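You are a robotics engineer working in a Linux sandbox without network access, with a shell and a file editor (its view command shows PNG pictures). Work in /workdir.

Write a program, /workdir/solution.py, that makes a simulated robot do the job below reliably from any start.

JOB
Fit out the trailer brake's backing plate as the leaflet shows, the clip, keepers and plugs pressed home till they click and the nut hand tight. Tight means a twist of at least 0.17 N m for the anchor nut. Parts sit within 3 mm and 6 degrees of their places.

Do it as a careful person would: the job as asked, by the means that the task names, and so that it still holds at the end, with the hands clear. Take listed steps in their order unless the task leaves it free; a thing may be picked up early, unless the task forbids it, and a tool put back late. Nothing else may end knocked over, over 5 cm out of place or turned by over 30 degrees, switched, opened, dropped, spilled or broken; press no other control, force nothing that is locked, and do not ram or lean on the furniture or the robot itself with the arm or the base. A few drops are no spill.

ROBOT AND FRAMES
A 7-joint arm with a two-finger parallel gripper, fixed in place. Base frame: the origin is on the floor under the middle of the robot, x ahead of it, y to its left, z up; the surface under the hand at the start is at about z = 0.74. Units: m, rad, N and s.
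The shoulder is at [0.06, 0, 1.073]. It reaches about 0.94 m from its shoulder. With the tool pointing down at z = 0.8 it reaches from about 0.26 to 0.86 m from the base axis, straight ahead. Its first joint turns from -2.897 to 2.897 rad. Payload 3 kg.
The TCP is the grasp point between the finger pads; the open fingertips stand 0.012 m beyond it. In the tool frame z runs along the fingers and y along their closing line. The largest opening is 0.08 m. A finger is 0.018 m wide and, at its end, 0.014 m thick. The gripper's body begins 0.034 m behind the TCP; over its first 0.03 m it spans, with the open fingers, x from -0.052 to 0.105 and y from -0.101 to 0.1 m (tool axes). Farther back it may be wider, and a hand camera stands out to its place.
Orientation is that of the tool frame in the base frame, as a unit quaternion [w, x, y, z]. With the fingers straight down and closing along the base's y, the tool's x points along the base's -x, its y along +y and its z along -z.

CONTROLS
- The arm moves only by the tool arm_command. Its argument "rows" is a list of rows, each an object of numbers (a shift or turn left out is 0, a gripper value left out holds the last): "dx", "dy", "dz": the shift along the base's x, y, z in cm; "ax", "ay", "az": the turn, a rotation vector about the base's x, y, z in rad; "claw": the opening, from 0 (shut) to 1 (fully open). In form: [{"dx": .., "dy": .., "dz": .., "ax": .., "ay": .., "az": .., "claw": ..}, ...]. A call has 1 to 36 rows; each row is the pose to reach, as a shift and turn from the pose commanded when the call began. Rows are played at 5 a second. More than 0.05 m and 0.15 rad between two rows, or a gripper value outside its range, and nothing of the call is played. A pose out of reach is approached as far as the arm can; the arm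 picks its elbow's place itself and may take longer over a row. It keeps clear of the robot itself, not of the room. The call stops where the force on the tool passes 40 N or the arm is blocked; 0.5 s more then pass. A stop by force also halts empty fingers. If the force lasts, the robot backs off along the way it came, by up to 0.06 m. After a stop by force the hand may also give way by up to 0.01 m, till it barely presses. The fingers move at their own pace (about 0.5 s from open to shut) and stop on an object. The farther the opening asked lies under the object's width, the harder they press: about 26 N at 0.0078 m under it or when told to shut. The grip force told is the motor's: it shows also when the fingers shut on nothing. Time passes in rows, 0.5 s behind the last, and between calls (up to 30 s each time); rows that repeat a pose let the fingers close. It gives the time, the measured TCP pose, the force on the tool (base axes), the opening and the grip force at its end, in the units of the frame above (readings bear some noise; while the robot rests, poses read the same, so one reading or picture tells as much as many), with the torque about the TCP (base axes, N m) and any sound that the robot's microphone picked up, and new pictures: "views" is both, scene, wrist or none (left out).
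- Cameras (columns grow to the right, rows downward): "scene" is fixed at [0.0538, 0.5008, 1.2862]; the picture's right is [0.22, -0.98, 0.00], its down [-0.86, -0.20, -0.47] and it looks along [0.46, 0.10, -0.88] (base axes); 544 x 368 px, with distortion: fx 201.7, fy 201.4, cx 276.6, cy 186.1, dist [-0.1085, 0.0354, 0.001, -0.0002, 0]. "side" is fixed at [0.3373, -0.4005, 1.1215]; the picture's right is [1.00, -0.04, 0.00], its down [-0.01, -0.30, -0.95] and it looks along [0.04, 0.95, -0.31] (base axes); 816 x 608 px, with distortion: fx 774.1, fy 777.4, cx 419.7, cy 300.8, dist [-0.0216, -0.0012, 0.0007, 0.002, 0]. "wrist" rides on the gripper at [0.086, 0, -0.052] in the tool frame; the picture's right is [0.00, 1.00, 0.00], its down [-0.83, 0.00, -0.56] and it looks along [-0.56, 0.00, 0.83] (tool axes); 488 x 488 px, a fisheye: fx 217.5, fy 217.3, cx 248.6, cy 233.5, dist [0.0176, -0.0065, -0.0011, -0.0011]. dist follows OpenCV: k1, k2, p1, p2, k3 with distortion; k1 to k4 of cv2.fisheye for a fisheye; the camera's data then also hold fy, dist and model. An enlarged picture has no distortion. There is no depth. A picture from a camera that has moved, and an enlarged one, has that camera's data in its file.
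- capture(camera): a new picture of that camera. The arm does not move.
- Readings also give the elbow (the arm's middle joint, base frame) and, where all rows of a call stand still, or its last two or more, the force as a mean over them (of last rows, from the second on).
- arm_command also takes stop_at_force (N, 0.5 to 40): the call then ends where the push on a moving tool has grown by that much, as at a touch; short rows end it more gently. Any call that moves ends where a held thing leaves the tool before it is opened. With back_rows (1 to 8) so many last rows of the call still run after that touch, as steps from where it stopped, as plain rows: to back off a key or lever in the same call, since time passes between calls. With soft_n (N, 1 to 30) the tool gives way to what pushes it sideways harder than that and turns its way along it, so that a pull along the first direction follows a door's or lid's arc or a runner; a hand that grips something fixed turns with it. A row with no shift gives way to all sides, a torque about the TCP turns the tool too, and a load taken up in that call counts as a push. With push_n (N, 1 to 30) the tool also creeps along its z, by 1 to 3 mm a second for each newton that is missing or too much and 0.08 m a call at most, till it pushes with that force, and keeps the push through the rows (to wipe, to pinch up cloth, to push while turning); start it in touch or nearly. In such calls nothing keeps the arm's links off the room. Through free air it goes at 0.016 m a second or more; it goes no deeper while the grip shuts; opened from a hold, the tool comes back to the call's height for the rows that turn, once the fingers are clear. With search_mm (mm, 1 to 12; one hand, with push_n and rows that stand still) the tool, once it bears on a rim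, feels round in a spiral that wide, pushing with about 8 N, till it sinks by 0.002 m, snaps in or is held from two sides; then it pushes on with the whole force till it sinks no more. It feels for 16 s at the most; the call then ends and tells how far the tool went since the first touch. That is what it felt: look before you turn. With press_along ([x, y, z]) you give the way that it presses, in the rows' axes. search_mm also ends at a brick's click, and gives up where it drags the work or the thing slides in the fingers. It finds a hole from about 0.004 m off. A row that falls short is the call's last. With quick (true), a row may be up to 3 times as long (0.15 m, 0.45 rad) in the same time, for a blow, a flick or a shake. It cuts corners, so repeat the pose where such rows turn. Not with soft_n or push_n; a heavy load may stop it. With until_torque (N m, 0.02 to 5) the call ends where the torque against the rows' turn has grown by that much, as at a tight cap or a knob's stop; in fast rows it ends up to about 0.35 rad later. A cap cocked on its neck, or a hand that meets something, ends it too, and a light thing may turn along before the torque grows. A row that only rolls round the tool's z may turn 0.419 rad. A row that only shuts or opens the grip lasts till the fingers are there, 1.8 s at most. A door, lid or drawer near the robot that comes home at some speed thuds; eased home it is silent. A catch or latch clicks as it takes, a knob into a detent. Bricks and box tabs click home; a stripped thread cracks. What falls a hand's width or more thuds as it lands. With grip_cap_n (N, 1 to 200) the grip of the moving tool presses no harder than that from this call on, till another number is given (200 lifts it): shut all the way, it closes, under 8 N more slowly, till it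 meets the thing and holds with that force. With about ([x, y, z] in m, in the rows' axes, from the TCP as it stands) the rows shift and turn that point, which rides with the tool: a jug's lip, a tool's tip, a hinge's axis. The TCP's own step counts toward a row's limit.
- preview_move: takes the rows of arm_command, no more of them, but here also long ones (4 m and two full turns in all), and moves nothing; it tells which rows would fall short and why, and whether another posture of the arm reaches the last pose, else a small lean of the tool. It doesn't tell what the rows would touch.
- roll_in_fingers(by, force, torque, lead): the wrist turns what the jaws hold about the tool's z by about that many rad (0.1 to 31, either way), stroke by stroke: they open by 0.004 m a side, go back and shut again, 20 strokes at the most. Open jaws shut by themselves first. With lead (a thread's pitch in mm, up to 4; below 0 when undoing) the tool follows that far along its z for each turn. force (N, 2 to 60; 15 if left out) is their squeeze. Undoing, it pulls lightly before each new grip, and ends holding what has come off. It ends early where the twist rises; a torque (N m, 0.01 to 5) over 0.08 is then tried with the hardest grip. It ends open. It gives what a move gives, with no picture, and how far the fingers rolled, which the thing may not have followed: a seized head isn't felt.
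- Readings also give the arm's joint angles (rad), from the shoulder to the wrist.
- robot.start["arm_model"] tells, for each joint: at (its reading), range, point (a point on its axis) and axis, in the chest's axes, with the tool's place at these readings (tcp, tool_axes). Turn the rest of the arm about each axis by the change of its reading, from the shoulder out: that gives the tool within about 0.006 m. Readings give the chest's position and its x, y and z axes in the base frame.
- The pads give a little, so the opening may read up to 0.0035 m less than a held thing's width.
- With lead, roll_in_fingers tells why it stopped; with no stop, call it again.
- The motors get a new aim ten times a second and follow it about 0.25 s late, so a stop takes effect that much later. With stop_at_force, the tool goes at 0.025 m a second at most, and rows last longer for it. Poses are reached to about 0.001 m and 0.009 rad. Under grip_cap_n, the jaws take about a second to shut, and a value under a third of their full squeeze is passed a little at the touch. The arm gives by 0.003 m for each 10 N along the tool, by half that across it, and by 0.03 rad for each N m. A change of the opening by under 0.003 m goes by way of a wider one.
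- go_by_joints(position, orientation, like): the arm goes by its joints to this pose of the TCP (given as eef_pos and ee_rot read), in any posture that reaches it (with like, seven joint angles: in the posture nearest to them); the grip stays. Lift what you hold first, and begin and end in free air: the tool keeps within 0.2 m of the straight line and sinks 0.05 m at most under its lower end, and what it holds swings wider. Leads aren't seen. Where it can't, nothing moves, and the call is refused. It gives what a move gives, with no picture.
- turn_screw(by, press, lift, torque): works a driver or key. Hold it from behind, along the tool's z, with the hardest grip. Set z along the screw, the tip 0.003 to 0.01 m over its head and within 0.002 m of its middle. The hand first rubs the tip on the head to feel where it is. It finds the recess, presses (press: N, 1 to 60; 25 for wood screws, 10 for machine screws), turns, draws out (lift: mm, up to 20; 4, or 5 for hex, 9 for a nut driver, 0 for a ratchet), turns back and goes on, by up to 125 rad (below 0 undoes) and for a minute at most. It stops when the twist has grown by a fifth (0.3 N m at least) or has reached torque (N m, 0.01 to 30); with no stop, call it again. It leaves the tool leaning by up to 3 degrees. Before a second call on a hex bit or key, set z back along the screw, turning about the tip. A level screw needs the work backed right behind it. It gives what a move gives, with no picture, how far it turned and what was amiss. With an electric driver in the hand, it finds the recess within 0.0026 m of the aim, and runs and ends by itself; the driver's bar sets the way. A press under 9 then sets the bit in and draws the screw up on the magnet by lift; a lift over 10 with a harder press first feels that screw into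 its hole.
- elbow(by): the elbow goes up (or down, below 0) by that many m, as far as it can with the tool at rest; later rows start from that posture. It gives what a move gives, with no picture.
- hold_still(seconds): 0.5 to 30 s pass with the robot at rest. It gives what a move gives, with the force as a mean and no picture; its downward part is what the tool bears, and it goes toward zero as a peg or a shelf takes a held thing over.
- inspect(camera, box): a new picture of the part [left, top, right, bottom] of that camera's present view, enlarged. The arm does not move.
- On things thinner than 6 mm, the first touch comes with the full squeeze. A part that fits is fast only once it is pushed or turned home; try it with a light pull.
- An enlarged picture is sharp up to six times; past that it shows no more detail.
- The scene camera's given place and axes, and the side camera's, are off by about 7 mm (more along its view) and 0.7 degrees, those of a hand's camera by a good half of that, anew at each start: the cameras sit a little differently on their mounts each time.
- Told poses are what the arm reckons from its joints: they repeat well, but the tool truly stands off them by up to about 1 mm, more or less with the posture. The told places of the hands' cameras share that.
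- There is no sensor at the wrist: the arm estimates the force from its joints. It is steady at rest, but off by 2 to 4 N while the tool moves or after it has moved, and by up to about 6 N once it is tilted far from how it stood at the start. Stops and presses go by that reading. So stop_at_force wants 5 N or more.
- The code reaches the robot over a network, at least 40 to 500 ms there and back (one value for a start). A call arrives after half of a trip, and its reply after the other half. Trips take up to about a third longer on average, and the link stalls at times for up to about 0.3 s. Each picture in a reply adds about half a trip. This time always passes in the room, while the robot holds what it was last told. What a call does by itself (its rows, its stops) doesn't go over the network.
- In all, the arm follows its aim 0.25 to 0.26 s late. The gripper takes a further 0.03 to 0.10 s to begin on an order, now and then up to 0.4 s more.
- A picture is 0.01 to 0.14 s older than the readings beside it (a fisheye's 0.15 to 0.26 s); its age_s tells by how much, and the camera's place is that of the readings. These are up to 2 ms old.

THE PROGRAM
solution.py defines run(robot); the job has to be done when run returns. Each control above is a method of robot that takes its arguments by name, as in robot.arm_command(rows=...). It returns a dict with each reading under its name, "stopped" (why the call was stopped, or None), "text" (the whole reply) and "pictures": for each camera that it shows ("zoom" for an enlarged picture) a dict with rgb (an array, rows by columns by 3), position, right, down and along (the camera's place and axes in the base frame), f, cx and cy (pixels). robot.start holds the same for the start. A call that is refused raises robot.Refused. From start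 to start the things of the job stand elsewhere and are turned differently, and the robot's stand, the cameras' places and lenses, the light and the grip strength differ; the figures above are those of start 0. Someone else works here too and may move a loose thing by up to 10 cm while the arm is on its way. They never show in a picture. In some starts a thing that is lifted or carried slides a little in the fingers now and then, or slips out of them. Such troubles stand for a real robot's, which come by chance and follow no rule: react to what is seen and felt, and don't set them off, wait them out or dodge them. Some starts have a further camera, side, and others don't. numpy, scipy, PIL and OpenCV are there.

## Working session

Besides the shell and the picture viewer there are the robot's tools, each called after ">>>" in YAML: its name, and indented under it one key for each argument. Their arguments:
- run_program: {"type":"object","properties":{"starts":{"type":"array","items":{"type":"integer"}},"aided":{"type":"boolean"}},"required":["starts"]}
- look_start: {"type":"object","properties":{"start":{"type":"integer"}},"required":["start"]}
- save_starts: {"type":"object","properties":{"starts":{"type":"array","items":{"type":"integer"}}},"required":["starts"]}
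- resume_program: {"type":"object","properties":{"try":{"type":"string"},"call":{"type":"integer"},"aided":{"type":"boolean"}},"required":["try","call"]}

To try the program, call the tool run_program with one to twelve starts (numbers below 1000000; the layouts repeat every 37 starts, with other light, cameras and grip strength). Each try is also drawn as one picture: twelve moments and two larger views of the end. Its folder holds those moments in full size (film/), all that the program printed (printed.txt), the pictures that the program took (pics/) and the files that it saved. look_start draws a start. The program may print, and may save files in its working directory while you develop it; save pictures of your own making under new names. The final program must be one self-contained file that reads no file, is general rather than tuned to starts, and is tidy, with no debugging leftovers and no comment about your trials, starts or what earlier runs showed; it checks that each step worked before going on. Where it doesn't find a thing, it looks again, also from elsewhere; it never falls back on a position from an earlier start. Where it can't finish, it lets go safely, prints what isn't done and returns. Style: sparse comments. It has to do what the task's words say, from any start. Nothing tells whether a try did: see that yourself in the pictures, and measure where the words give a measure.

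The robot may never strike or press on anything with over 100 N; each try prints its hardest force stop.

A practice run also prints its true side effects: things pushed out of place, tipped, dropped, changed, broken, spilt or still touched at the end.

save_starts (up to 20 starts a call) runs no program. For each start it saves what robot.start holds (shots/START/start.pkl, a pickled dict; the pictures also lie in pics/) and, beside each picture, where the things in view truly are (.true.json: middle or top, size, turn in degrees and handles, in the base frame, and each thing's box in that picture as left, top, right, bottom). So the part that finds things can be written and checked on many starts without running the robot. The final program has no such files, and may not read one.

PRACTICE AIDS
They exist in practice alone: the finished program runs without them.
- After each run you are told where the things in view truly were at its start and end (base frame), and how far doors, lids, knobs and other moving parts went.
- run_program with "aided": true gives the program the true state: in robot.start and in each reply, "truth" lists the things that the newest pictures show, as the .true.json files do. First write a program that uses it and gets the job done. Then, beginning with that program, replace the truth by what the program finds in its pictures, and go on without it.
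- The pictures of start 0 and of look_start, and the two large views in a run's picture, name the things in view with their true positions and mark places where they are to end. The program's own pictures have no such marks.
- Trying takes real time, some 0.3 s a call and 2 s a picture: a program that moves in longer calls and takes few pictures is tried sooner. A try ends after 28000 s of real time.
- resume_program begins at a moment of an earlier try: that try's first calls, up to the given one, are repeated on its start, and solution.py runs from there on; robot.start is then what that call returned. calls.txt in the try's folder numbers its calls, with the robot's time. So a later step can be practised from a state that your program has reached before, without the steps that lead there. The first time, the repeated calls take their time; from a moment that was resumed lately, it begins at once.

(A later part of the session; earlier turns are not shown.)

```bash
cd /workdir && cat src/a_geo.py src/b_models.py
```

```text
"""Fits out the trailer brake's backing plate, guided by the wrist camera."""
import functools
import itertools

import cv2
import numpy as np
from scipy.spatial import ConvexHull
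from scipy.spatial.transform import Rotation

MM = 1e-3
X, Y, Z = np.eye(3)


# ---------------------------------------------------------------- poses

def rot(vec):
    return cv2.Rodrigues(np.asarray(vec, float))[0]


def rotvec(R):
    return Rotation.from_matrix(R).as_rotvec()


def pose(p=(0, 0, 0), R=None):
    T = np.eye(4)
    T[:3, 3] = p
    if R is not None:
        T[:3, :3] = R
    return T


def inv(T):
    return pose(-T[:3, :3].T @ T[:3, 3], T[:3, :3].T)


def apply(T, points):
    return np.asarray(points, float) @ T[:3, :3].T + T[:3, 3]


def shifted(T, by):
    return pose(T[:3, 3] + by, T[:3, :3])


def nudged(T, x):
    """T shifted by x[:3] and turned about its own origin by x[3:], in the outer axes."""
    return pose(T[:3, 3] + x[:3], rot(x[3:]) @ T[:3, :3])


def difference(T, T0):
    return np.r_[T[:3, 3] - T0[:3, 3], rotvec(T[:3, :3] @ T0[:3, :3].T)]


def norm(v):
    return np.linalg.norm(v, axis=-1)


def unit(v):
    return v / np.maximum(norm(v), 1e-12)[..., None]


def heading(angle):
    return np.array([np.cos(angle), np.sin(angle), 0.0])


def bearing(v):
    return np.arctan2(v[1], v[0])


def wrap(angle):
    return (angle + np.pi) % (2 * np.pi) - np.pi


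def angle_between(a, b):
    return np.arctan2(norm(np.cross(a, b)), np.dot(a, b))


def swing(a, b):
    """The shortest rotation that takes direction a to direction b."""
    axis = np.cross(a, b)
    if norm(axis) < 1e-9:
        axis = np.cross(a, X if abs(a[0]) < 0.9 else Y)
    return rot(unit(axis) * angle_between(a, b))


# ---------------------------------------------------------------- shapes

class Shape:
    """A mesh of quads with the edges that can show in a picture."""

    def __init__(self, pieces, materials="steel"):
        self.materials = set(materials.split())
        verts, quads, edges, sides, lines = [], [], [], [], []
        nv = nq = 0
        for v, q, drawn in pieces:
            keep = norm(np.cross(v[q[:, 2]] - v[q[:, 0]], v[q[:, 3]] - v[q[:, 1]])) > 1e-14
            q = q[keep]
            owners = {}
            for i, quad in enumerate(q.tolist()):
                for a, b in zip(quad, quad[1:] + quad[:1]):
                    owners.setdefault((min(a, b), max(a, b)), []).append(i)
            for (a, b), faces in owners.items():
                edges.append((a + nv, b + nv))
                sides.append((faces[0] + nq, faces[-1] + nq))
                lines.append(drawn(a, b))
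            verts.append(v)
            quads.append(q + nv)
            nv, nq = nv + len(v), nq + len(q)
        self.verts, self.quads = np.vstack(verts), np.vstack(quads)
        self.edges, self.sides, self.lines = np.array(edges), np.array(sides), np.array(lines)
        corner = self.verts[self.quads]
        self.normals = unit(np.cross(corner[:, 2] - corner[:, 0], corner[:, 3] - corner[:, 1]))
        self.offsets = (self.normals * corner[:, 0]).sum(1)

    def facing(self, eye):
        return self.normals @ eye > self.offsets

    def cloud(self, gap):
        """Points spread over the surface, at most gap apart."""
        points = []
        for a, b, c, d in self.verts[self.quads]:
            s = np.linspace(0, 1, int(max(norm(b - a), norm(c - d)) / gap) + 2)[:, None, None]
            t = np.linspace(0, 1, int(max(norm(d - a), norm(c - b)) / gap) + 2)[None, :, None]
            points.append(((a + s * (b - a)) * (1 - t) + (d + s * (c - d)) * t).reshape(-1, 3))
        points = np.vstack(points)
        return points[np.unique(np.round(points / (0.7 * gap)), axis=0, return_index=True)[1]]


def lathe(profile, at=(0, 0), n=32, arc=None, smooth=False):
    """A counter-clockwise (radius, height) outline in mm, turned about z; arc is in degrees."""
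    profile = np.array(profile, float)
    m = len(profile)
    angles = np.radians(np.linspace(*(arc or (0, 360)), n + 1))[:n + bool(arc)]
    v = np.array([[at[0] + r * np.cos(a), at[1] + r * np.sin(a), z] for a in angles for r, z in profile])
    k = len(angles)
    q = [(i * m + j, (i + 1) % k * m + j, (i + 1) % k * m + (j + 1) % m, i * m + (j + 1) % m)
         for i in range(n) for j in range(m)]
    if arc:
        q += [(0, 1, 2, 3), (n * m + 3, n * m + 2, n * m + 1, n * m)]

    def drawn(a, b):
        if a // m != b // m:
            return not smooth
        return a // m in (0, n) if arc else n <= 6 and profile[a % m, 1] != profile[b % m, 1]
    return v * MM, np.array(q), drawn


def ring(inner, outer, low, high, **how):
    return lathe([(inner, low), (outer, low), (outer, high), (inner, high)], **how)


def rod(radius, low, high, chamfer=0.0, **how):
    top = [(radius, high - chamfer), (radius - chamfer, high)] if chamfer else [(radius, high)]
    return lathe([(0, low), (radius, low)] + top + [(0, high)], **how)


def block(xs, ys, zs):
    v = np.array([(x, y, z) for x in sorted(xs) for y in sorted(ys) for z in sorted(zs)], float)
    q = [(0, 1, 3, 2), (4, 6, 7, 5), (0, 4, 5, 1), (2, 3, 7, 6), (0, 2, 6, 4), (1, 5, 7, 3)]
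    return v * MM, np.array(q), lambda a, b: True


def moved(T, pieces):
    return [(apply(T, v), q, drawn) for v, q, drawn in pieces]


# ---------------------------------------------------------------- pictures and fitting

class View:
    """A wrist picture with the camera's told pose."""

    def __init__(self, picture):
        self.rgb = np.asarray(picture["rgb"])
        axes = np.array([picture["right"], picture["down"], picture["along"]], float).T
        self.told = pose(picture["position"], Rotation.from_matrix(axes).as_matrix())
        self.focal = np.array([picture["f"], picture.get("fy", picture["f"])])
        self.centre = np.array([picture["cx"], picture["cy"]], float)
        self.dist = np.array(picture["dist"][:4]) if picture.get("model") == "fisheye" else None
        self.size = np.array(self.rgb.shape[1::-1])
        self.cam = self.told
        self.known = np.ones(self.size[::-1], bool)
        self.white = np.full(3, 128.0)
        self.hand = self.covered = None
        self.blockers = []
        self.blurred = {}

    def pixels(self, c):
        """Pixel places of points given in the camera's frame."""
        if self.dist is None:
            return c[..., :2] / np.maximum(c[..., 2:], 1e-4) * self.focal + self.centre
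        r = norm(c[..., :2])
        a = np.arctan2(r, c[..., 2])
        bent = a * (1 + a ** 2 * np.polyval(self.dist[::-1], np.minimum(a, 1.3) ** 2))
        return c[..., :2] * (bent / np.maximum(r, 1e-9))[..., None] * self.focal + self.centre

    def project(self, points):
        return self.pixels(apply(inv(self.cam), points))

    def rays(self, px):
        m = (np.asarray(px, float) - self.centre) / self.focal
        if self.dist is not None:
            bent = np.maximum(norm(m), 1e-9)
            a = bent
            for _ in range(5):
                a = bent / (1 + a ** 2 * np.polyval(self.dist[::-1], np.minimum(a, 1.3) ** 2))
            m = m * (np.tan(np.minimum(a, 1.4)) / bent)[..., None]
        return unit(np.concatenate([m, np.ones_like(m[..., :1])], -1)) @ self.cam[:3, :3].T

    def on_level(self, px, z):
        d = self.rays(px)
        return self.cam[:3, 3] + d * ((z - self.cam[2, 3]) / np.minimum(d[..., 2:], -1e-3))

    def inside(self, px, margin=3):
        return ((px > margin) & (px < self.size - 1 - margin)).all(-1)

    def tones(self, blur):
        if blur not in self.blurred:
            self.blurred[blur] = np.log(cv2.GaussianBlur(self.rgb.astype(np.float32), (0, 0), blur) + 12)
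        return self.blurred[blur]

    def sees(self, points, margin=3):
        """Which points lie in the picture and not behind the hand."""
        local = apply(inv(self.cam), points)
        px = self.pixels(local)
        if self.covered is None:
            hand = silhouette(self, *self.hand) if self.hand else np.zeros(self.size[::-1], bool)
            self.covered = cv2.dilate(hand.astype(np.uint8), np.ones((7, 7)))
        free = sample(self.covered, px.reshape(1, -1, 2) if px.ndim < 3 else px).reshape(px.shape[:-1]) == 0
        return self.inside(px, margin) & (local[..., 2] > 0.4 * norm(local)) & free

    def facing(self, centre, radius, scale):
        """The view turned straight at a point and resampled to scale metres a pixel."""
        ray = centre - self.cam[:3, 3]
        R = swing(self.cam[:3, 2], ray) @ self.cam[:3, :3]
        half = int(radius / scale)
        grid = np.mgrid[-half:half + 1, -half:half + 1][::-1].transpose(1, 2, 0) * scale
        px = self.project(centre + grid @ R[:, :2].T)
        shrink = norm(px[half, half + 1] - px[half, half])
        source = cv2.GaussianBlur(self.rgb, (0, 0), 0.4 * shrink) if shrink > 1.5 else self.rgb
        view = View(dict(rgb=sample(source, px), position=self.cam[:3, 3], right=R[:, 0], down=R[:, 1],
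                         along=R[:, 2], f=norm(ray) / scale, cx=half, cy=half))
        view.hand, view.blockers, view.white = self.hand, self.blockers, self.white
        view.known = self.inside(px, 1)
        return view


def sample(image, px):
    px = px.astype(np.float32)
    return cv2.remap(image, px[..., 0], px[..., 1], cv2.INTER_LINEAR, borderMode=cv2.BORDER_REPLICATE)


def hidden(points, shape, T, slack=0.5 * MM):
    """Which points the shape at T hides from an eye at the origin."""
    front = shape.facing(inv(T)[:3, 3])
    corners = apply(T, shape.verts)[shape.quads[front]]
    ahead = corners[..., 2].max(1) > 2 * MM
    corners, normals = corners[ahead], shape.normals[front][ahead] @ T[:3, :3].T
    flat = corners[..., :2] / np.maximum(corners[..., 2:], 1 * MM)
    p = points[:, :2] / np.maximum(points[:, 2:], 1 * MM)
    low, high = flat.min(1), flat.max(1)
    i, j = np.nonzero((p[:, :1] > low[:, 0]) & (p[:, :1] < high[:, 0])
                      & (p[:, 1:] > low[:, 1]) & (p[:, 1:] < high[:, 1]))
    spoke = flat[j] - p[i, None]
    onward = np.roll(spoke, -1, 1)
    within = (spoke[..., 0] * onward[..., 1] - spoke[..., 1] * onward[..., 0] <= 1e-14).all(1)
    behind = ((corners[j, 0] - points[i]) * normals[j]).sum(1) > 0.2 * slack
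    result = np.zeros(len(points), bool)
    result[i[within & behind]] = True
    return result


def outline(view, shape, T, spacing):
    """Visible points on the shape's edges, in its own frame: edge numbers and fractions."""
    C = inv(view.cam) @ T
    front = shape.facing(inv(C)[:3, 3])[shape.sides]
    index = np.nonzero((front[:, 0] != front[:, 1]) | (shape.lines & front[:, 0]))[0]
    ends = apply(C, shape.verts)[shape.edges[index]]
    px = view.pixels(ends)
    length = np.minimum(norm(px[:, 1] - px[:, 0]), 1500) * (ends[..., 2].min(1) > 5 * MM)
    total = np.cumsum(length)
    marks = np.arange(spacing / 2, total[-1], spacing)
    k = np.searchsorted(total, marks)
    t = 1 - (total[k] - marks) / length[k]
    points = ends[k, 0] + t[:, None] * (ends[k, 1] - ends[k, 0])
    px = view.pixels(points)
    keep = np.nonzero(view.inside(px))[0]
    keep = keep[view.known[px[keep, 1].astype(int), px[keep, 0].astype(int)]]
    for other, place in [(shape, T)] + [view.hand] * bool(view.hand) + view.blockers:
        keep = keep[~hidden(points[keep], other, inv(view.cam) @ place)]
    return index[k[keep]], t[keep]


def edge_points(shape, index, t):
    a, b = shape.verts[shape.edges[index, 0]], shape.verts[shape.edges[index, 1]]
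    return a + t[:, None] * (b - a), unit(b - a)


def edge_pixels(view, T, points, tangents):
    px = view.project(apply(T, points))
    along = unit(view.project(apply(T, points + 0.1 * MM * tangents)) - px)
    return px, along[:, ::-1] * [-1, 1]


def contrast(view, px, normal, steps, blur):
    """The strength of the picture's edges across each normal, at the given offsets."""
    image = view.tones(blur)
    spots = px[:, None] + normal[:, None] * steps[None, :, None]
    across, along = normal[:, None] * blur, normal[:, None, ::-1] * [-1, 1] * blur
    rise = sum(sample(image, spots + across + s * along) - sample(image, spots - across + s * along)
               for s in (-1.5, 0, 1.5)) / 3
    drift = sample(image, spots + along) - sample(image, spots - along)
    grey = rise.mean(-1, keepdims=True)
    strength = np.sqrt(grey[..., 0] ** 2 + 3 * ((rise - grey) ** 2).sum(-1))
    return np.maximum(strength - 0.7 * np.abs(drift.mean(-1)), 0)


def match_edges(view, px, normal, reach):
    """For each point, the offset to the likeliest edge within reach, and its weight."""
    blur = 0.8 if reach <= 5 else 1.3 if reach <= 12 else 2.2
    steps = np.arange(-reach, reach + 0.01, blur * 0.625)
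    s = contrast(view, px, normal, steps, blur)
    mid = s[:, 1:-1]
    worth = mid / (mid + 0.08) * ((mid >= s[:, :-2]) & (mid >= s[:, 2:]))
    k = (worth * np.exp(-0.8 * (steps[1:-1] / reach) ** 2)).argmax(1)
    rows = np.arange(len(px))
    left, top, right = s[rows, k], s[rows, k + 1], s[rows, k + 2]
    between = np.clip(0.5 * (right - left) / np.maximum(2 * top - left - right, 1e-6), -0.5, 0.5)
    return steps[k + 1] + between * (steps[1] - steps[0]), worth[rows, k] ** 2


def edge_terms(view, shape, T, reach, spacing=4.0, with_camera=False):
    """Edge offsets in pixels, their weights, and how they change with the pose (and camera)."""
    points, tangents = edge_points(shape, *outline(view, shape, T, spacing))
    if len(points) < 4:
        return np.zeros(0), np.zeros(0), np.zeros((0, 12 if with_camera else 6))
    px, normal = edge_pixels(view, T, points, tangents)
    offset, weight = match_edges(view, px, normal, reach)
    tiny = 1e-5 * np.eye(6)
    frames = [inv(view.cam) @ nudged(T, e) for e in tiny]
    if with_camera:
        frames += [inv(view.cam @ nudged(np.eye(4), e)) @ T for e in tiny]
    slopes = [((view.pixels(apply(C, points)) - px) * normal).sum(1) / 1e-5 for C in frames]
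    return offset, weight, np.array(slopes).T


def in_axes(T, sigma):
    """The spread of a pose, given along the axes of T."""
    return np.kron(np.eye(2), T[:3, :3]) * sigma


def robust_step(terms, reach, strayed, sigma):
    offset, weight, J = (np.concatenate(t) for t in zip(*terms))
    root = np.diag(sigma) if np.ndim(sigma) == 1 else sigma
    firmness = np.linalg.inv(root @ root.T)
    step = np.zeros(J.shape[1])
    for k in range(5):
        w = 0.25 * weight / (1 + ((offset - J @ step) / (0.3 * reach)) ** 2) ** (1 + k // 3)
        w /= max(1.0, reach / 4) ** 2
        step = np.linalg.solve((J.T * w) @ J + firmness, J.T @ (w * offset) - firmness @ strayed)
    return step


def refine(views, shape, T, reaches, sigma, prior=None, spacing=4.0):
    """The pose near T that lays the shape's edges on the pictures' edges."""
    prior = T if prior is None else prior
    for reach in reaches:
        terms = [edge_terms(v, shape, T, reach, spacing) for v in views]
        T = nudged(T, robust_step(terms, reach, difference(T, prior), sigma))
    return T


def support(view, shape, T, slack=1.5):
    """The share of the shape's visible edges that the picture shows, and their number."""
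    points, tangents = edge_points(shape, *outline(view, shape, T, 3.0))
    if len(points) < 8:
        return 0.0, 0
    px, normal = edge_pixels(view, T, points, tangents)
    steps = np.arange(-12, 13) * 0.25 * slack
    s = contrast(view, px, normal, steps, 1.0)
    near = s[:, 8:17].max(1)
    lift = np.maximum(near - 0.6 * np.minimum(s[:, :3].mean(1), s[:, -3:].mean(1)), 0)
    peaked = np.minimum(near / np.maximum(s.max(1), 1e-6), 1) ** 2
    return float((peaked * lift ** 2 / (lift ** 2 + 0.04 ** 2)).mean()), len(points)


def silhouette(view, shape, T, frontal=0.0):
    """The mask of the pixels that the shape covers; with frontal, only by faces turned that much to the camera."""
    C = inv(view.cam) @ T
    eye = inv(C)[:3, 3]
    corners = apply(C, shape.verts)[shape.quads[shape.normals @ eye - shape.offsets > frontal * norm(eye)]]
    corners = corners[corners[..., 2].min(1) > 2 * MM]
    mask = np.zeros(view.size[::-1], np.uint8)
    for quad in np.round(np.clip(view.pixels(corners), -4000, 4000) * 8).astype(np.int32):
        cv2.fillConvexPoly(mask, quad, 1, shift=3)
    return mask > 0


# ---------------------------------------------------------------- the brake
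# Plate frame, in mm: origin in the middle of the plate's face, y toward its TOP mark.

TABLE_TO_PLATE = 20.7 * MM
PLATE_LEVEL = 0.74 + TABLE_TO_PLATE
TABLE, BOARD = -TABLE_TO_PLATE, -11.7 * MM
BOARD_X, BOARD_Y = (-0.399, 0.399), (-0.179, 0.147)
TABLE_X, TABLE_Y = (-0.58, 0.62), (-0.217, 0.55)
WALL_X, SILL_X, SILL_Y, SILL_TOP = 0.635, 0.585, 0.0, 0.22
PLATE_RADIUS = 0.135
HOLD_PINS = [(-98.6, 0.0), (98.6, 0.0)]
SHOE_PINS = [(-62.0, 79.4), (62.0, 79.4)]
SOCKETS = [(50.6, 35.4), (59.7, -16.0)]
GUIDES = [(-38.4, -26.9), (-59.6, -41.7)]
LEVER_PIN, POST, STUD, CRADLE = (-15.5, 57.95), (0.0, -60.0), (0.0, 101.8), (0.0, -103.5)


def cradle(x, y, z):
    pieces = []
    for side in (-1, 1):
        xs = (x + 4.9 * side, x + 11 * side)
        pieces.append(block(xs, (y - 11.7, y + 11.7), (z, z + 11)))
        for end in (-1, 1):
            pieces.append(block(xs, (y + 7.8 * end, y + 11.7 * end), (z + 11, z + 20)))
            pieces.append(block(xs, (y + 10.4 * end, y + 11.7 * end), (z + 20, z + 24.4)))
    return pieces


def plate_pieces():
    pieces = [ring(35.6, 131.7, -0.1, 0, n=40), ring(131.9, 134.9, -3, 5.5, n=32),
              rod(16.1, 0, 22.2, at=STUD), rod(6.25, 22.2, 41.8, 1.2, at=STUD, n=24),
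              rod(4.55, 0, 24.1, 1.2, at=LEVER_PIN, n=24)]
    for at in HOLD_PINS:
        pieces += [rod(9.05, 0, 18.5, at=at, n=24), rod(3.15, 18.5, 58.2, 0.85, at=at, n=16)]
    for at in SHOE_PINS:
        pieces += [rod(9.05, 0, 18.5, at=at, n=24), rod(5.0, 18.5, 30.2, 1.2, at=at, n=24)]
    pieces += [ring(6.3, 10.9, 0, 7.8, at=at) for at in SOCKETS]
    pieces += [lathe([(0, 0), (2.95, 0), (2.95, 10), (1.1, 14), (0, 14)], at=at, n=12) for at in GUIDES]
    return pieces + cradle(*CRADLE, 0)


def holder_pieces():
    """The wooden rests and pegs of the kit's board."""
    low, high = BOARD / MM, BOARD / MM + 8
    pieces = cradle(301, -141, low) + [block((163, 177), (-154, -97), (low, high)),
                                       rod(4.2, low, low + 10, at=(-170, -75), n=12)]
    for x in (168, 215):
        pieces += [ring(8, 10, low, high, at=(x, -55), n=16), rod(2.7, low, low + 10, at=(x, 55), n=8),
                   block((x - 5, x + 5), (94, 127), (low, high))]
    for angle in (130, 180, 258):
        pieces += moved(pose((-0.1595, 0.0495, 0), rot(np.radians(angle) * Z)), [block((43, 74), (-5, 5), (low, high))])
    return pieces


def coil(inner, outer, height, bend):
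    h, c = height / 2, bend
    right = [(outer - c, -h), (outer - 0.3 * c, 0.3 * c - h), (outer, c - h),
             (outer, h - c), (outer - 0.3 * c, h - 0.3 * c), (outer - c, h)]
    return [lathe(right + [(inner + outer - r, z) for r, z in right[::-1]], smooth=True)]


def cap(outer, inner, height, depth):
    h = height / 2
    return [lathe([(inner, -h), (outer, -h), (outer, h - 0.8), (outer - 0.8, h), (0, h), (0, depth - h),
                   (inner, depth - h)])]


def hexagon(flats, bore, height):
    r, h = flats / 2, height / 2
    v, q, drawn = lathe([(bore, -h), (r, -h), (r, 1 - h), (r, h - 1), (r, h), (bore, h)], n=24)
    side = np.isin(np.arange(len(v)) % 6, (2, 3))
    v[side, :2] /= np.cos(np.arctan2(v[side, 1], v[side, 0]) % (np.pi / 3) - np.pi / 6)[:, None]
    return [(v, q, lambda a, b: a % 6 in (0, 1, 4, 5) if a // 6 != b // 6 else a % 24 == 2 and b == a + 1)]


def shoe(side, lining):
    def arc(a, b):
        return (a, b) if side > 0 else (180 - b, 180 - a)
    pin = side > 0
    return [ring(84.8, 118.2, 18.5, 21.6, arc=arc(-64.9, 78), n=28),
            ring(118.2, 120.3, 0, 39.8, arc=arc(-63.3, 70.1), n=28),
            ring(120.3, 125.2, 0.8, 39, arc=arc(*lining), n=28),
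            ring(3.73, 3.74, 18.5, 21.62, at=HOLD_PINS[pin], n=16),
            ring(5.62, 5.63, 18.5, 21.62, at=SHOE_PINS[pin], n=16)]


PLATE = Shape(plate_pieces())
CENTRE_RING = ring(35.6, 35.7, -0.1, 0, n=40)
PLATE_FITTINGS = Shape([CENTRE_RING] + plate_pieces()[1:])
PLATE_CENTRE = Shape([CENTRE_RING])
PLATE_ROUGHLY = Shape([CENTRE_RING] + [ring(6.3, 10.9, 7.7, 7.8, at=at) for at in SOCKETS])
LEAFLET = Shape([block((-210, 210), (0, 190), (0, 1))] + moved(pose(R=rot(np.pi / 3 * X)), [
    block((x, x + 70), (y, y + 50), (-2, 0)) for x in range(-210, 210, 70) for y in range(0, 300, 50)]))
PLATE_POINTS, LEAFLET_POINTS = PLATE.cloud(0.8 * MM), LEAFLET.cloud(1.3 * MM)
HOLDER_POINTS = Shape(holder_pieces()).cloud(0.8 * MM)


class Kind:
    """A sort of part. Round ones are centred, with z up their axis; the others lie in the plate's frame."""

    def __init__(self, name, pieces, materials, count=1, round_=True, reversible=False, tilts=(0, 180)):
        self.name, self.materials, self.count = name, materials.split(), count
        self.round, self.reversible, self.tilts = round_, reversible, tilts
        self.shape = Shape(pieces, materials)
        self.cloud = self.shape.cloud(0.9 * MM if round_ else 1.3 * MM)
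        self.sparse = self.cloud[::len(self.cloud) // 500 + 1]
        self.middle = (self.cloud.min(0) + self.cloud.max(0)) / 2
        self.centred = Shape(moved(pose(-self.middle), pieces))
        self.radius = norm(self.cloud - self.middle).max()
        self.scale = 0.006 * np.sqrt(self.radius)
        self.templates = {}
        self.lining = self.cloud[(abs(norm(self.cloud[:, :2]) - 0.123) < MM) & (self.cloud[:, 2] > 0.038)][::5]


KINDS = {kind.name: kind for kind in [
    Kind("brown shoe", shoe(-1, (-40, 56.1)), "dark steel", round_=False),
    Kind("grey shoe", shoe(1, (-58, 66.2)), "dark steel", round_=False),
    Kind("lever", [ring(50.9, 68.9, 0, 8, arc=(112, 263), n=24), ring(5.1, 11, 0, 8, at=LEVER_PIN),
                   rod(12, 0, 8, at=POST), rod(5.05, 8, 51, 1.2, at=POST, n=24)], "gold", round_=False),
    Kind("magnet", [lathe([(5.6, -10), (24.9, -10), (24.9, 9), (23, 10), (18.8, 10), (11.05, 10), (6.8, 10),
                           (5.6, 8.8)], n=48)], "copper steel dark"),
    Kind("adjuster", [lathe([(0, -39.8), (6.2, -39.8), (7, -39), (7, -2.9), (13.7, -2.9), (13.7, 2.9), (7, 2.9),
                             (7, 39), (6.2, 39.8), (0, 39.8)])], "steel gold", reversible=True, tilts=(60, 90)),
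    Kind("washer", [ring(6.85, 21.95, -1.6, 1.6, n=48)], "steel", reversible=True, tilts=(0, 50)),
    Kind("keeper", cap(10.95, 3.9, 10.8, 8.5), "gold", count=2),
    Kind("plug", [lathe([(0, -9.5), (5, -9.5), (5.75, -8.7), (5.75, -2.45), (10.95, -2.45), (10.95, 7.5), (9, 9.5),
                         (0, 9.5)])], "dark", count=2),
    Kind("red spring", coil(4.0, 8.45, 21.6, 1.9), "red", count=2, reversible=True, tilts=(0, 90)),
    Kind("green spring", coil(5.8, 10.9, 12.2, 2.4), "green", reversible=True, tilts=(0, 90)),
    Kind("seat", [ring(3.7, 10.95, -2.7, 2.7)], "steel", count=2, reversible=True, tilts=(0, 90)),
    Kind("clip", cap(9.0, 5.8, 13.6, 10.8), "steel"),
    Kind("nut", hexagon(22.2, 6.5, 12), "steel", reversible=True, tilts=(0, 90)),
]}


# ---------------------------------------------------------------- the hand, in the tool frame

CAMERA_PITCH = np.arctan2(0.5626, 0.8267)
CAMERA_MOUNT = pose((0.0865, 0, -0.052), rot(-CAMERA_PITCH * Y) @ rot(np.pi / 2 * Z))
FINGERTIP = 12 * MM
FULLY_OPEN = 0.08
PALM = [block((-19, 19), (-101, 101), (-50, -34)), block((-27, 27), (-101, 101), (-108, -50))]


def finger_pieces(side, gap):
    y = gap / 2 / MM
    return [block((-9, 9), (side * y, side * (y + 14)), (-5.5, 12)),
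            block((-10, 10), (side * (y + 8), side * (y + 20)), (-13, -5.5)),
            block((-10.5, 10.5), (side * (y + 12), side * (y + 26)), (-34, -13))]


def hand_shape(gap):
    """What of the hand can stand in the wrist camera's view."""
    return Shape(finger_pieces(1, gap - 1.5 * MM) + finger_pieces(-1, gap - 1.5 * MM) + PALM)


FINGER_POINTS = Shape(finger_pieces(1, 0)).cloud(3 * MM)
BODY_POINTS = Shape([block((-21, 21), (-103, 103), (-50, -32)), block((-29, 29), (-103, 103), (-108, -50)),
                     block((-54, -27), (-27, 27), (-82, -42)), block((-46, 46), (-50, 50), (-200, -108)),
                     block((-55, 55), (-55, 55), (-285, -200)),
                     block((27, 70), (-7, 7), (-105, -62))]
                    + moved(CAMERA_MOUNT, [block((-15, 15), (-12, 15), (-28, 2))])).cloud(7 * MM)


@functools.cache
def hand_points(*gaps):
    """Points on the hand with the fingers at each of these openings, and the corners among them."""
    points = np.vstack([(FINGER_POINTS + gap / 2 * Y) * [1, side, 1] for gap in gaps for side in (-1, 1)] + [BODY_POINTS])
    return points, points[ConvexHull(points).vertices]
```

```bash
cd /workdir && cat src/c_arm.py
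```

```text
# ---------------------------------------------------------------- the arm

UPPER_ARM, FOREARM, FOREARM_KINK, WRIST_OFFSET, HAND_LENGTH = 0.3266, 0.3928, 0.211, 0.088, 0.207
STRAIGHT_DOWN = np.diag([-1.0, 1.0, -1.0])


def attitude(yaw, lean=(0, 0, 0)):
    """Fingers down with the camera looking toward yaw, then turned by the rotation vector lean."""
    return rot(lean) @ rot(yaw * Z) @ STRAIGHT_DOWN


def viewpoint(at, distance, slant, yaw, tilt):
    """The tool pose whose camera sees a point from that far and that slant, looking toward yaw."""
    R = attitude(yaw) @ rot(tilt * Y)
    return pose(at + distance * (np.cos(slant) * Z - np.sin(slant) * heading(yaw)) - R @ CAMERA_MOUNT[:3, 3], R)


def yaw_and_lean(R):
    upright = swing(-Z, R[:, 2])
    return bearing(-(upright.T @ R)[:, 0]), rotvec(upright)


def short_steps(A, B):
    """Poses that lead from A to B within the limits of a row."""
    d = difference(B, A)
    n = int(max(norm(d[:3]) / 0.048, norm(d[3:]) / 0.147)) + 1
    return [nudged(A, d * k / n) for k in range(1, n)] + [B]


class Arm:
    """Moves the tool to absolute poses, in the frame of the wrist camera's told places."""

    def __init__(self, robot):
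        self.robot = robot
        start = robot.start
        model = start["arm_model"]
        self.shoulder = np.array(start["chest position"]) + model["point"][1]
        self.roll_range = model["range"][6]
        self.offsets = []
        self.mount_error, self.white = np.eye(4), np.full(3, 128.0)
        self.claw = FULLY_OPEN
        self.clicked = False
        self.read(start)
        self.aim = self.at

    def read(self, reply):
        w, x, y, z = reply["ee_rot"]
        self.told = pose(reply["eef_pos"], Rotation.from_quat([x, y, z, w]).as_matrix())
        self.at = nudged(self.told, np.mean(self.offsets[-12:], 0)) if self.offsets else self.told
        self.force = np.array(reply["force"], float)
        self.opening, self.squeeze = reply["opening"], reply["grip_force"]
        self.twist, self.roll = reply["joint angles"][2], reply["joint angles"][6]
        self.stopped = reply["stopped"]
        self.clicked |= any(line.startswith("heard") and ("snap" in line or "click" in line)
                            for line in reply["text"].splitlines())

    def posture(self, T):
        """Spare reach (m) of the elbow-up posture for a tool pose, and its wrist's bend, sway and roll (rad)."""
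        axis = T[:3, 2]
        hub = T[:3, 3] - HAND_LENGTH * axis - self.shoulder
        out = outward = unit(np.cross(axis, np.cross(Z, hub)))
        across = np.cross(axis, outward)
        for _ in range(5):
            wrist = hub - WRIST_OFFSET * out
            span = norm(wrist)
            inner = np.arccos(np.clip((span ** 2 + FOREARM ** 2 - UPPER_ARM ** 2) / (2 * span * FOREARM), -1, 1))
            pitch = np.arcsin(wrist[2] / span) - inner - FOREARM_KINK
            forearm = np.cos(pitch) * unit(wrist * [1, 1, 0]) + np.sin(pitch) * Z
            bend = np.arctan2(forearm @ outward, forearm @ axis)
            sway = np.arctan2(forearm @ across, max(forearm @ outward, 0) + 0.1)
            out = rot(sway * axis) @ outward
        middle = np.mean(self.roll_range)
        roll = middle + wrap(np.arctan2(np.cross(out, -T[:3, 0]) @ axis, -out @ T[:3, 0]) - middle)
        return UPPER_ARM + FOREARM - span, bend, sway, roll

    def reaches(self, T, spare=0.004, slack=0.15):
        left, bend, sway, roll = self.posture(T)
        slack += 0.3 * abs(sway)
        return (spare < left < 0.46 and bend > -0.3 and abs(sway) < (1.5 if bend > 0.2 else 0.9)
                and self.roll_range[0] + slack < roll < self.roll_range[1] - slack)

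    def within_reach(self, T, spare=0.015):
        return shifted(T, unit((T[:3, 3] - self.shoulder) * [1, 1, 0]) * min(0, self.posture(T)[0] - spare))

    def roll_from(self, T, roll):
        """The tool's yaw counted from the arm's plane, unwrapped like the given roll."""
        return roll + wrap(bearing(T[:3, 3] - self.shoulder) - yaw_and_lean(T[:3, :3])[0] - roll)

    def between(self, A, B, roll_a):
        """A function of 0..1 that leads from pose A to B without winding the wrist past its stops."""
        a, b = self.roll_from(A, roll_a), self.roll_from(B, self.posture(B)[3])
        if norm(rotvec(B[:3, :3] @ A[:3, :3].T)) < 0.2:
            b = a + wrap(b - a)
        lean_a, lean_b = yaw_and_lean(A[:3, :3])[1], yaw_and_lean(B[:3, :3])[1]
        yaw_a, yaw_b = bearing(A[:3, 3] - self.shoulder) - a, bearing(B[:3, 3] - self.shoulder) - b

        out_a, out_b = ((T[:3, 3] - self.shoulder) * [1, 1, 0] for T in (A, B))
        far = norm(out_b - out_a) > 0.1

        def at(t):
            T = pose(A[:3, 3] + t * (B[:3, 3] - A[:3, 3]),
                     attitude(yaw_a + t * (yaw_b - yaw_a), lean_a + t * (lean_b - lean_a)))
            out = out_a + t * (out_b - out_a)
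            if far:
                T = shifted(T, unit(out) * max(0, min(0.4, norm(out_a), norm(out_b)) - norm(out)))
            if far or turn > 0.2:
                T = self.within_reach(T, 0.02 * min(1, 5 * t, 5 - 5 * t))
            return T if t < 1 else B
        turn = abs(yaw_b - yaw_a) + norm(lean_b - lean_a)
        return at, turn

    def route(self, waypoints, step=0.04, turn=0.135):
        poses, A, roll = [], self.aim, self.roll
        for B in waypoints:
            at, angle = self.between(A, B, roll)
            n = max(1, int(np.ceil(max(norm(B[:3, 3] - A[:3, 3]) / step, angle / turn))))
            marks = np.arange(1, n + 1) / n if n < 3 else np.r_[(np.arange(n) + 0.5) / n, 1]
            poses += [at(t) for t in marks] + [B] * (n > 2)
            A, roll = B, self.posture(B)[3]
        return poses

    def play(self, poses, claw=None, touching=False, **options):
        """Runs through the poses, one a row. True if nothing stopped the arm."""
        if claw is not None:
            self.claw = float(np.clip(claw, 0, FULLY_OPEN))
        poses = [T for A, B in zip([self.aim] + poses, poses) for T in short_steps(A, B)]
        while poses:
            chunk = []
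            for T in poses[:36]:
                d = difference(T, self.aim)
                if chunk and norm(d[3:]) > 2.9:
                    break
                chunk.append(dict(zip(("dx", "dy", "dz", "ax", "ay", "az"), (d * [100, 100, 100, 1, 1, 1]).tolist()),
                                  claw=self.claw / FULLY_OPEN))
            last, poses = poses[len(chunk) - 1], poses[len(chunk):]
            self.read(self.robot.arm_command(rows=chunk, **options))
            astray = not touching and norm(self.at[:3, 3] - last[:3, 3]) > 0.012
            self.aim = self.at if self.stopped or astray else last
            if self.stopped or astray:
                return False
        return True

    def go(self, *waypoints, step=0.04, turn=0.135, rest=0, **options):
        return self.play(self.route(waypoints, step, turn) + [waypoints[-1]] * rest, **options)

    def home_in(self, T):
        """Goes the last bit to T, correcting by the readings."""
        for _ in range(3):
            self.aim = self.at
            if norm(difference(T, self.at) * [1, 1, 0.5, 0.04, 0.04, 0.04]) < 0.3 * MM or not self.go(T, step=0.006, rest=1):
                break

    def grip(self, width):
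        for _ in range(2):
            if self.play([self.aim] * 2, claw=width, touching=True):
                break

    def wait(self, seconds=0.5):
        self.read(self.robot.hold_still(seconds=seconds))

    def raise_elbow(self):
        if abs(self.twist) > 0.55:
            self.read(self.robot.elbow(by=0.25))

    def untwist(self):
        """Turns the upper arm back by half a turn, here in free air, if it has swung over."""
        x, y, z, w = Rotation.from_matrix(self.told[:3, :3]).as_quat().tolist()
        like = [bearing(self.at[:3, 3] - self.shoulder), 0, 0, 2.1, 0, 1.0, self.posture(self.at)[3]]
        try:
            self.read(self.robot.go_by_joints(position=self.told[:3, 3].tolist(), orientation=[w, x, y, z],
                                              like=[float(angle) for angle in like]))
        except self.robot.Refused as trouble:
            print(f"The arm keeps its posture: {trouble}")
        self.aim = self.at

    def camera(self, T=None):
        return (self.at if T is None else T) @ CAMERA_MOUNT @ self.mount_error

    def picture(self, points=None, margin=0.0):
        """A wrist picture: the whole view, or enlarged round the given points."""
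        if points is None:
            view = View(self.robot.capture(camera="wrist")["pictures"]["wrist"])
        else:
            lens = View(self.robot.start["pictures"]["wrist"])
            local = apply(inv(self.camera()), np.reshape(points, (-1, 3)))
            px = lens.pixels(local)
            pad = max(lens.focal[0] * margin / norm(local).mean(), 4)
            middle = np.clip((px.min(0) + px.max(0)) / 2, 60, lens.size - 60)
            half = np.clip(np.ptp(px, axis=0) / 2 + pad, 36, 170)
            box = np.r_[np.maximum(middle - half, 20), np.minimum(middle + half, lens.size - 20)]
            view = View(self.robot.inspect(camera="wrist", box=box.tolist())["pictures"]["zoom"])
        self.aim = self.at = view.tool = view.told @ inv(CAMERA_MOUNT)
        self.offsets.append(difference(self.at, self.told))
        view.cam = view.told @ self.mount_error
        view.hand, view.white = (hand_shape(self.opening), view.tool), self.white
        return view
```

```bash
cd /workdir && sed -n 1,330p src/d_see.py
```

```text
# ---------------------------------------------------------------- finding the plate

def blue_centre(view, level):
    """Where the blue disc in the plate's middle lies on the given level, and which way its label is."""
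    tones = view.tones(0.8)
    best = None
    for bluer in np.arange(0.25, 0.75, 0.07):
        blue = (tones[..., 2] - tones[..., 0] > bluer) & (tones[..., 2] - tones[..., 1] > 0.4 * bluer)
        count, labels = cv2.connectedComponents(cv2.morphologyEx(blue.astype(np.uint8), cv2.MORPH_OPEN, np.ones((3, 3))))
        for k in range(1, count):
            px = np.argwhere(labels == k)[:, ::-1]
            if not 60 < len(px) < 9000 or not view.inside(px, 2).all():
                continue
            flat = view.on_level(px, level)[:, :2].astype(np.float32)
            centre, radius = cv2.minEnclosingCircle(flat)
            filled = cv2.contourArea(cv2.convexHull(flat / MM)) * MM ** 2 / (np.pi * radius ** 2)
            error = abs(np.log(radius / 0.035)) + abs(filled - 0.85)
            if error < 0.35 and (best is None or error < best[0]):
                best = error, np.r_[centre, level], radius
    if best is None:
        return None
    _, centre, radius = best
    around = np.array([heading(a) for a in np.radians(np.arange(0, 360, 4))])
    px = view.project(centre + radius * np.linspace(0.55, 0.85, 6)[:, None, None] * around)
    red = sample(tones, px)[..., 0].mean(0)
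    white = np.maximum(red - np.median(red) - 0.15, 0)
    return (centre, bearing(white @ around)) if white.any() else None


def fit_plate_and_mount(views, T, mount_error, stages, roll_spread):
    """Fits the plate's pose and the error of the camera's mounting together."""
    prior = shifted(T, (PLATE_LEVEL - T[2, 3]) * Z)
    sigma = np.r_[0.02, 0.02, 0.001, 0.0005, 0.0005, 0.2, [0.006] * 3, 0.007, 0.007, roll_spread]
    for shape, reach in stages:
        for view in views:
            view.cam = view.told @ mount_error
        terms = [edge_terms(view, shape, T, reach, with_camera=True) for view in views]
        step = robust_step(terms, reach, np.r_[difference(T, prior), difference(mount_error, np.eye(4))], sigma)
        T, mount_error = nudged(T, step[:6]), mount_error @ nudged(np.eye(4), step[6:])
    for view in views:
        view.cam = view.told @ mount_error
    return T, mount_error


def plate_grey(views, plate):
    """The colour of the plate's face in this light."""
    face = apply(plate, [r * heading(a) for r in (0.05, 0.08, 0.115) for a in np.arange(0, 2 * np.pi, 0.1)])
    return np.median(np.vstack([sample(v.rgb, v.project(face[v.sees(face)])[None])[0] for v in views]), 0)


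# ---------------------------------------------------------------- what stands on the table

CELL = 1 * MM
CONVINCING = 0.4
MAP_CORNER, MAP_SIZE = np.array([-0.68, -0.34]), (1400, 900)


def cells(points):
    index = ((points[..., :2] - MAP_CORNER) / CELL + 0.5).astype(np.int32)
    return np.clip(index[..., 0], 0, MAP_SIZE[0] - 1), np.clip(index[..., 1], 0, MAP_SIZE[1] - 1)


def disc(radius):
    n = int(round(radius / CELL))
    return (norm(np.mgrid[-n:n + 1, -n:n + 1].T) <= n + 0.3).astype(np.uint8)


def closed(heights):
    """The map with its gaps of one cell filled."""
    square = np.ones((2, 2))
    return cv2.erode(cv2.dilate(heights, square, anchor=(0, 0)), square, anchor=(1, 1))


class Part:
    def __init__(self, kind, T, quality=1.0):
        self.kind, self.T, self.quality = kind, T, quality
        self.fitted = self.confirmed = self.doubted = False
        self.tries, self.play = 0, 0.008

    @property
    def centre(self):
        return apply(self.T, self.kind.middle)


class Bench:
    """The table as a map of heights in the frame where the plate first lay, with the parts that were seen on it."""

    def __init__(self, plate):
        self.frame = self.plate = plate
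        self.parts, self.leaflet = [], None
        self.chart()

    def chart(self):
        """Maps what stands fast, and what loose parts can rest on."""
        fixed = np.full(MAP_SIZE, TABLE, np.float32)
        (u0, u1), (v0, v1) = cells(np.array([BOARD_X, BOARD_Y]).T)
        fixed[u0:u1 + 1, v0:v1 + 1] = BOARD
        self.stamp(fixed, np.vstack([HOLDER_POINTS, self.local(apply(self.plate, PLATE_POINTS))]))
        self.fixed = fixed = closed(fixed)
        ground = fixed.copy()
        for part in self.parts:
            if part.fitted:
                self.stamp(ground, self.local(apply(part.T, part.kind.cloud)))
        ground = closed(ground)
        self.floor, self.reach_up = cv2.erode(ground, disc(2 * MM)), cv2.dilate(ground, disc(2 * MM))
        fixed[:, :cells(np.array([0, TABLE_Y[0] - 0.006]))[1]] = TABLE - 0.04
        (sill, wall), (end, _) = cells(np.array([[SILL_X, SILL_Y], [WALL_X, 0]]))
        fixed[sill:, :end], fixed[wall:] = SILL_TOP, 2.0
        if self.leaflet is not None:
            self.stamp(fixed, self.local(apply(self.leaflet, LEAFLET_POINTS)))

    def follow_plate(self, view):
        """Moves the plate and what is fitted to it, if a wide picture shows that it has been pushed. True if so."""
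        sigma, shown = [0.02, 0.02, 0.0005, 0.0005, 0.0005, 0.2], support(view, PLATE, self.plate, 2)[0]
        shifts = [0 * X] + [0.01 * heading(a) for a in np.arange(6) * np.pi / 3] * (shown < 0.64)
        fits = [refine([view], PLATE, shifted(self.plate, shift), (12, 8, 5, 3, 2), sigma, spacing=6) for shift in shifts]
        share, plate = max(((support(view, PLATE, T, 2)[0], T) for T in fits), key=lambda fit: fit[0])
        if share < max(0.6, shown + 0.05) or norm(difference(plate, self.plate) * [1, 1, 0, 0, 0, 0.1]) < 2.2 * MM:
            return False
        log("plate moved", difference(plate, self.plate) / MM, shown, share)  # dev
        for part in self.parts:
            if part.fitted:
                part.T = plate @ inv(self.plate) @ part.T
        self.plate = plate
        self.chart()
        return True

    @staticmethod
    def stamp(heights, points):
        np.maximum.at(heights, cells(points), points[:, 2].astype(np.float32))

    def local(self, points):
        return apply(inv(self.frame), points)

    def heights(self, without=None):
        heights = self.fixed.copy()
        for part in self.parts:
            if part is not without:
                self.stamp(heights, self.local(apply(part.T, part.kind.cloud)))
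        return heights

    def gap(self, kind, T):
        """How far a part at T hangs above what it would rest on."""
        points = self.local(apply(T, kind.sparse))
        return (points[:, 2] - self.floor[cells(points)]).min()

    def settle(self, kind, T, eye):
        """T moved along the line of sight until the part rests."""
        ray = apply(T, kind.middle) - eye
        for _ in range(2):
            T = shifted(T, -ray * self.gap(kind, T) / ray[2])
        return T

    def bears(self, kind, T):
        """Whether a part at T is borne on all sides of its middle."""
        points, centre = self.local(apply(T, kind.cloud)), self.local(apply(T, kind.middle))
        touch = points[points[:, 2] < self.reach_up[cells(points)] + 1.2 * MM]
        if any(norm(p.centre - apply(T, kind.middle)) < p.kind.radius + kind.radius - 3 * MM for p in self.parts
               if p.kind.round and not p.fitted):
            return True
        return len(touch) > 2 and cv2.pointPolygonTest(cv2.convexHull((touch[:, :2] / MM).astype(np.float32)),
                                                       tuple(centre[:2] / MM), True) > -1

    def on_table(self, view, px):
        u, v, _ = np.moveaxis(self.local(view.on_level(px, self.plate[2, 3] + TABLE)), -1, 0)
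        return (TABLE_X[0] < u) & (u < TABLE_X[1]) & (TABLE_Y[0] < v) & (v < TABLE_Y[1])

    def plain(self, view, px):
        """Which pixels have the board or the mat behind them, not the plate or the floor."""
        off_centre = norm(view.on_level(px, self.plate[2, 3] + 2 * MM) - self.plate[:3, 3])
        return self.on_table(view, px) & (off_centre > PLATE_RADIUS + 3 * MM)

    def missing(self, kind):
        return kind.count - sum(part.kind is kind for part in self.parts)

    def convincing(self, part):
        """The score from which a close sighting counts; the plate is a poorer background than the table."""
        return 0.5 if not self.on_plate(part.centre, 0.01) else 0.3 if part.kind.round else 0.42

    def on_plate(self, point, margin=0.0):
        return norm(point[:2] - self.plate[:2, 3]) < PLATE_RADIUS + margin

    def blockers(self, centre, without=None):
        near = [p for p in self.parts if p is not without and norm(p.centre - centre) < p.kind.radius + 0.07]
        return [(p.kind.shape, p.T) for p in near] + [(PLATE_FITTINGS, self.plate)] * int(self.on_plate(centre, 0.015))


# ---------------------------------------------------------------- telling the parts in a picture

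# Log red over green, log blue over green (both against the plate's grey), and their spread.
PAINTS = {"wood": (0.18, -0.345, 0.05), "mat": (-0.21, -0.175, 0.04), "neutral": (0.0, -0.03, 0.04),
          "green": (-0.55, -0.475, 0.1), "gold": (0.2, -0.8, 0.08), "red": (1.03, -0.145, 0.15),
          "copper": (0.51, -0.265, 0.06), "blue": (-0.35, 0.4, 0.1)}


def materials(rgb, white):
    """For each material, how likely each pixel shows it."""
    tones = np.log(rgb.astype(np.float32) / white.astype(np.float32) + 0.05)
    red, blue, light = tones[..., 0] - tones[..., 1], tones[..., 2] - tones[..., 1], tones.mean(-1)
    like = {}
    for name, (r, b, spread) in PAINTS.items():
        warm, tint = (red - r - blue + b) / (spread + 0.05), (red - r + blue - b) / spread
        like[name] = 1 / (1 + (warm ** 2 + tint ** 2) / 8) ** 3
    total = sum(like.values())
    like = {name: value / total for name, value in like.items()}
    like["steel"] = like["neutral"] * np.clip((light + 1.1) / 0.5, 0, 1)
    like["dark"] = like["neutral"] * np.clip((-0.4 - light) / 0.35, 0, 1)
    return like


def dots(view, px):
    mask = np.zeros(view.size[::-1], np.uint8)
    mask[tuple(np.round(px).astype(int).T[::-1])] = 1
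    return mask


def probes(view, kind, T):
    """Pixel places on the part's edges, on its body, just outside it and on its smooth faces; the edges' angles."""
    px, normal = edge_pixels(view, T, *edge_points(kind.shape, *outline(view, kind.shape, T, 2.0)))
    mask = silhouette(view, kind.shape, T).astype(np.uint8)
    body = cv2.erode(mask, np.ones((3, 3))) & silhouette(view, kind.shape, T, 0.55)
    outside = cv2.dilate(mask, np.ones((9, 9))) - cv2.dilate(mask, np.ones((5, 5)))
    smooth = mask > cv2.dilate(dots(view, px), disc(2 * CELL))
    areas = [np.argwhere(m)[::int(m.sum()) // 61 + 1, ::-1].astype(float) for m in (body, outside, smooth)]
    return [px] + areas, np.arctan2(normal[:, 1], normal[:, 0])


def round_probes(view, kind, T):
    """The same for a round part in the middle of a facing view, from a store of upright drawings."""
    C = inv(view.cam) @ T
    slant = int(round(np.degrees(np.arccos(np.clip(-C[2, 2], -1, 1))) / 4))
    distance = 1.3 ** round(np.log(C[2, 3]) / np.log(1.3))
    if (slant, distance) not in kind.templates:
        half = int(kind.radius / kind.scale * 1.15) + 8
        blank = View(dict(rgb=np.zeros((2 * half + 1, 2 * half + 1, 3), np.uint8), position=(0, 0, 0), right=X, down=Y,
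                          along=Z, f=distance / kind.scale, cx=half, cy=half))
        groups, angle = probes(blank, kind, pose(distance * Z, rot(np.radians(180 - 4 * slant) * Y)))
        kind.templates[slant, distance] = [px - half for px in groups], angle
    groups, angle = kind.templates[slant, distance]
    turn = bearing(C[:3, 2])
    R = rot(turn * Z)[:2, :2].T * view.focal[0] * kind.scale / C[2, 3]
    middle = view.pixels(C[:3, 3])
    return [px @ R + middle for px in groups], angle + turn


class Judge:
    """Scores poses of one kind of part by the edges and colours of a facing view."""

    def __init__(self, bench, view, kind, centre, reach):
        self.kind, self.reach = kind, int(reach / kind.scale)
        self.view = view = view.facing(centre, 1.2 * kind.radius + reach + 9 * kind.scale, kind.scale)
        tones = view.tones(0.6)
        slope = [cv2.Sobel(tones, -1, *d, ksize=3) / 8 for d in ((1, 0), (0, 1))]
        grey = [s.mean(-1) for s in slope]
        hue = [s - g[..., None] for s, g in zip(slope, grey)]
        xx, xy, yy = (grey[i] * grey[j] + 3 * (hue[i] * hue[j]).sum(-1) for i, j in ((0, 0), (0, 1), (1, 1)))
        power = xx + yy + 1e-9
        ridge = power / (power + 0.03 ** 2) * np.sqrt(power / cv2.dilate(power, np.ones((5, 5))))
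        channels = [ridge * ((np.cos(a) ** 2 * xx + np.sin(2 * a) * xy + np.sin(a) ** 2 * yy) / power) ** 3
                    for a in np.arange(8) * np.pi / 8]
        like = materials(view.rgb, view.white)
        own = np.minimum(sum(like[name] for name in kind.materials), 1)
        self.seen = view.known.copy()
        for shape, T in [view.hand] * bool(view.hand):
            self.seen &= ~silhouette(view, shape, T)
        beside = own.copy()
        if "steel" in kind.materials:
            grey = ~bench.plain(view, np.mgrid[:len(own), :len(own)].T)
            own[grey], beside[grey] = 0.6 * own[grey], 0.2
        for shape, T in view.blockers:
            taken = silhouette(view, shape, T)
            own[taken] = 0.3 if shape.materials & kind.shape.materials else np.maximum(own[taken], 0.3)
            beside[taken] = 0.2
            px, normal = edge_pixels(view, T, *edge_points(shape, *outline(view, shape, T, 1.5)))
            for k, channel in enumerate(channels):
                along = px[abs(normal @ heading(k * np.pi / 8)[:2]) > 0.85]
                known = cv2.dilate(dots(view, along), disc(2 * CELL)) > 0
                channel[known] = np.minimum(channel[known], 0.3)
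        self.channels = np.array([np.where(self.seen, c, unseen) for c, unseen in
                                  zip(channels + [own, beside, ridge ** 2], [0.3] * 8 + [0.5, 0.2, 0.1])], np.float32)

    def scan(self, marks, reach):
        """The best score of the probes within so many pixels, and the shift that gives it."""
        groups, angle = marks
        counts = [len(px) for px in groups]
        if min(counts[:2]) < 5:
            return 0.0, np.zeros(2)
        n = self.view.size[0]
        spots = np.clip(np.round(np.vstack(groups)).astype(int), reach, n - 1 - reach)
        channel = np.r_[np.round(angle * 8 / np.pi).astype(int) % 8, np.repeat([8, 9, 10], counts[1:])]
        weight = np.repeat(np.array([0.65, 0.35, -0.3, -0.3 * (self.kind.radius < 0.03)]) / np.maximum(counts, 1), counts)
        shifts = np.mgrid[-reach:reach + 1, -reach:reach + 1].reshape(2, -1).T
        score = weight.astype(np.float32) @ self.channels.take(
            ((channel * n + spots[:, 1]) * n + spots[:, 0])[:, None] + (shifts[:, 1] * n + shifts[:, 0]))
        return float(score.max()), shifts[score.argmax()]

    def rate(self, T, reach=0):
        return self.scan(probes(self.view, self.kind, T), reach)[0]


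def attitudes(kind):
    """The ways that a part may lie, and whether each is a leaning one."""
    if not kind.round:
        return [(rot(a * Z), False) for a in np.radians(np.arange(0, 360, 4))]
    step = np.radians(90 / np.ceil(kind.radius / (4.5 * kind.scale) * np.pi / 2))
    found = []
    for tilt in np.arange(0, np.pi + 1e-6, step):
        if kind.tilts[0] - 1 < np.degrees(tilt) < kind.tilts[1] + 1:
            span = np.pi if kind.reversible and np.sin(tilt) > 0.999 else 2 * np.pi
            turns = np.linspace(0, span, int(span * np.sin(tilt) / step) + 1, endpoint=False)
            found += [(rot(a * Z) @ rot(tilt * Y), abs(np.sin(2 * tilt)) > 0.01) for a in turns]
    return found


def polish(views, kind, T, sigma, scale):
    """Refines a pose on facing views; sigma says how far it may stray."""
    close = [view.facing(apply(T, kind.middle), 1.15 * kind.radius + 12 * scale, scale) for view in views]
    reaches = [r for r in (14, 9, 6) if r * scale < 4.5 * kind.scale] + [4, 2.5, 2]
    centred = pose(-kind.middle)
    fit = refine(close, kind.centred, T @ inv(centred), reaches, sigma) @ centred
    if kind.round and kind.name != "nut":
        fit = pose(fit[:3, 3], swing(T[:3, 2], fit[:3, 2]) @ T[:3, :3])
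    return fit


def greyness(views, points):
    """How far the pictures show these points as neither coloured nor wooden."""
    seen = [materials(sample(v.rgb, v.project(points[v.sees(points)])[None]), v.white)["neutral"][0]
```

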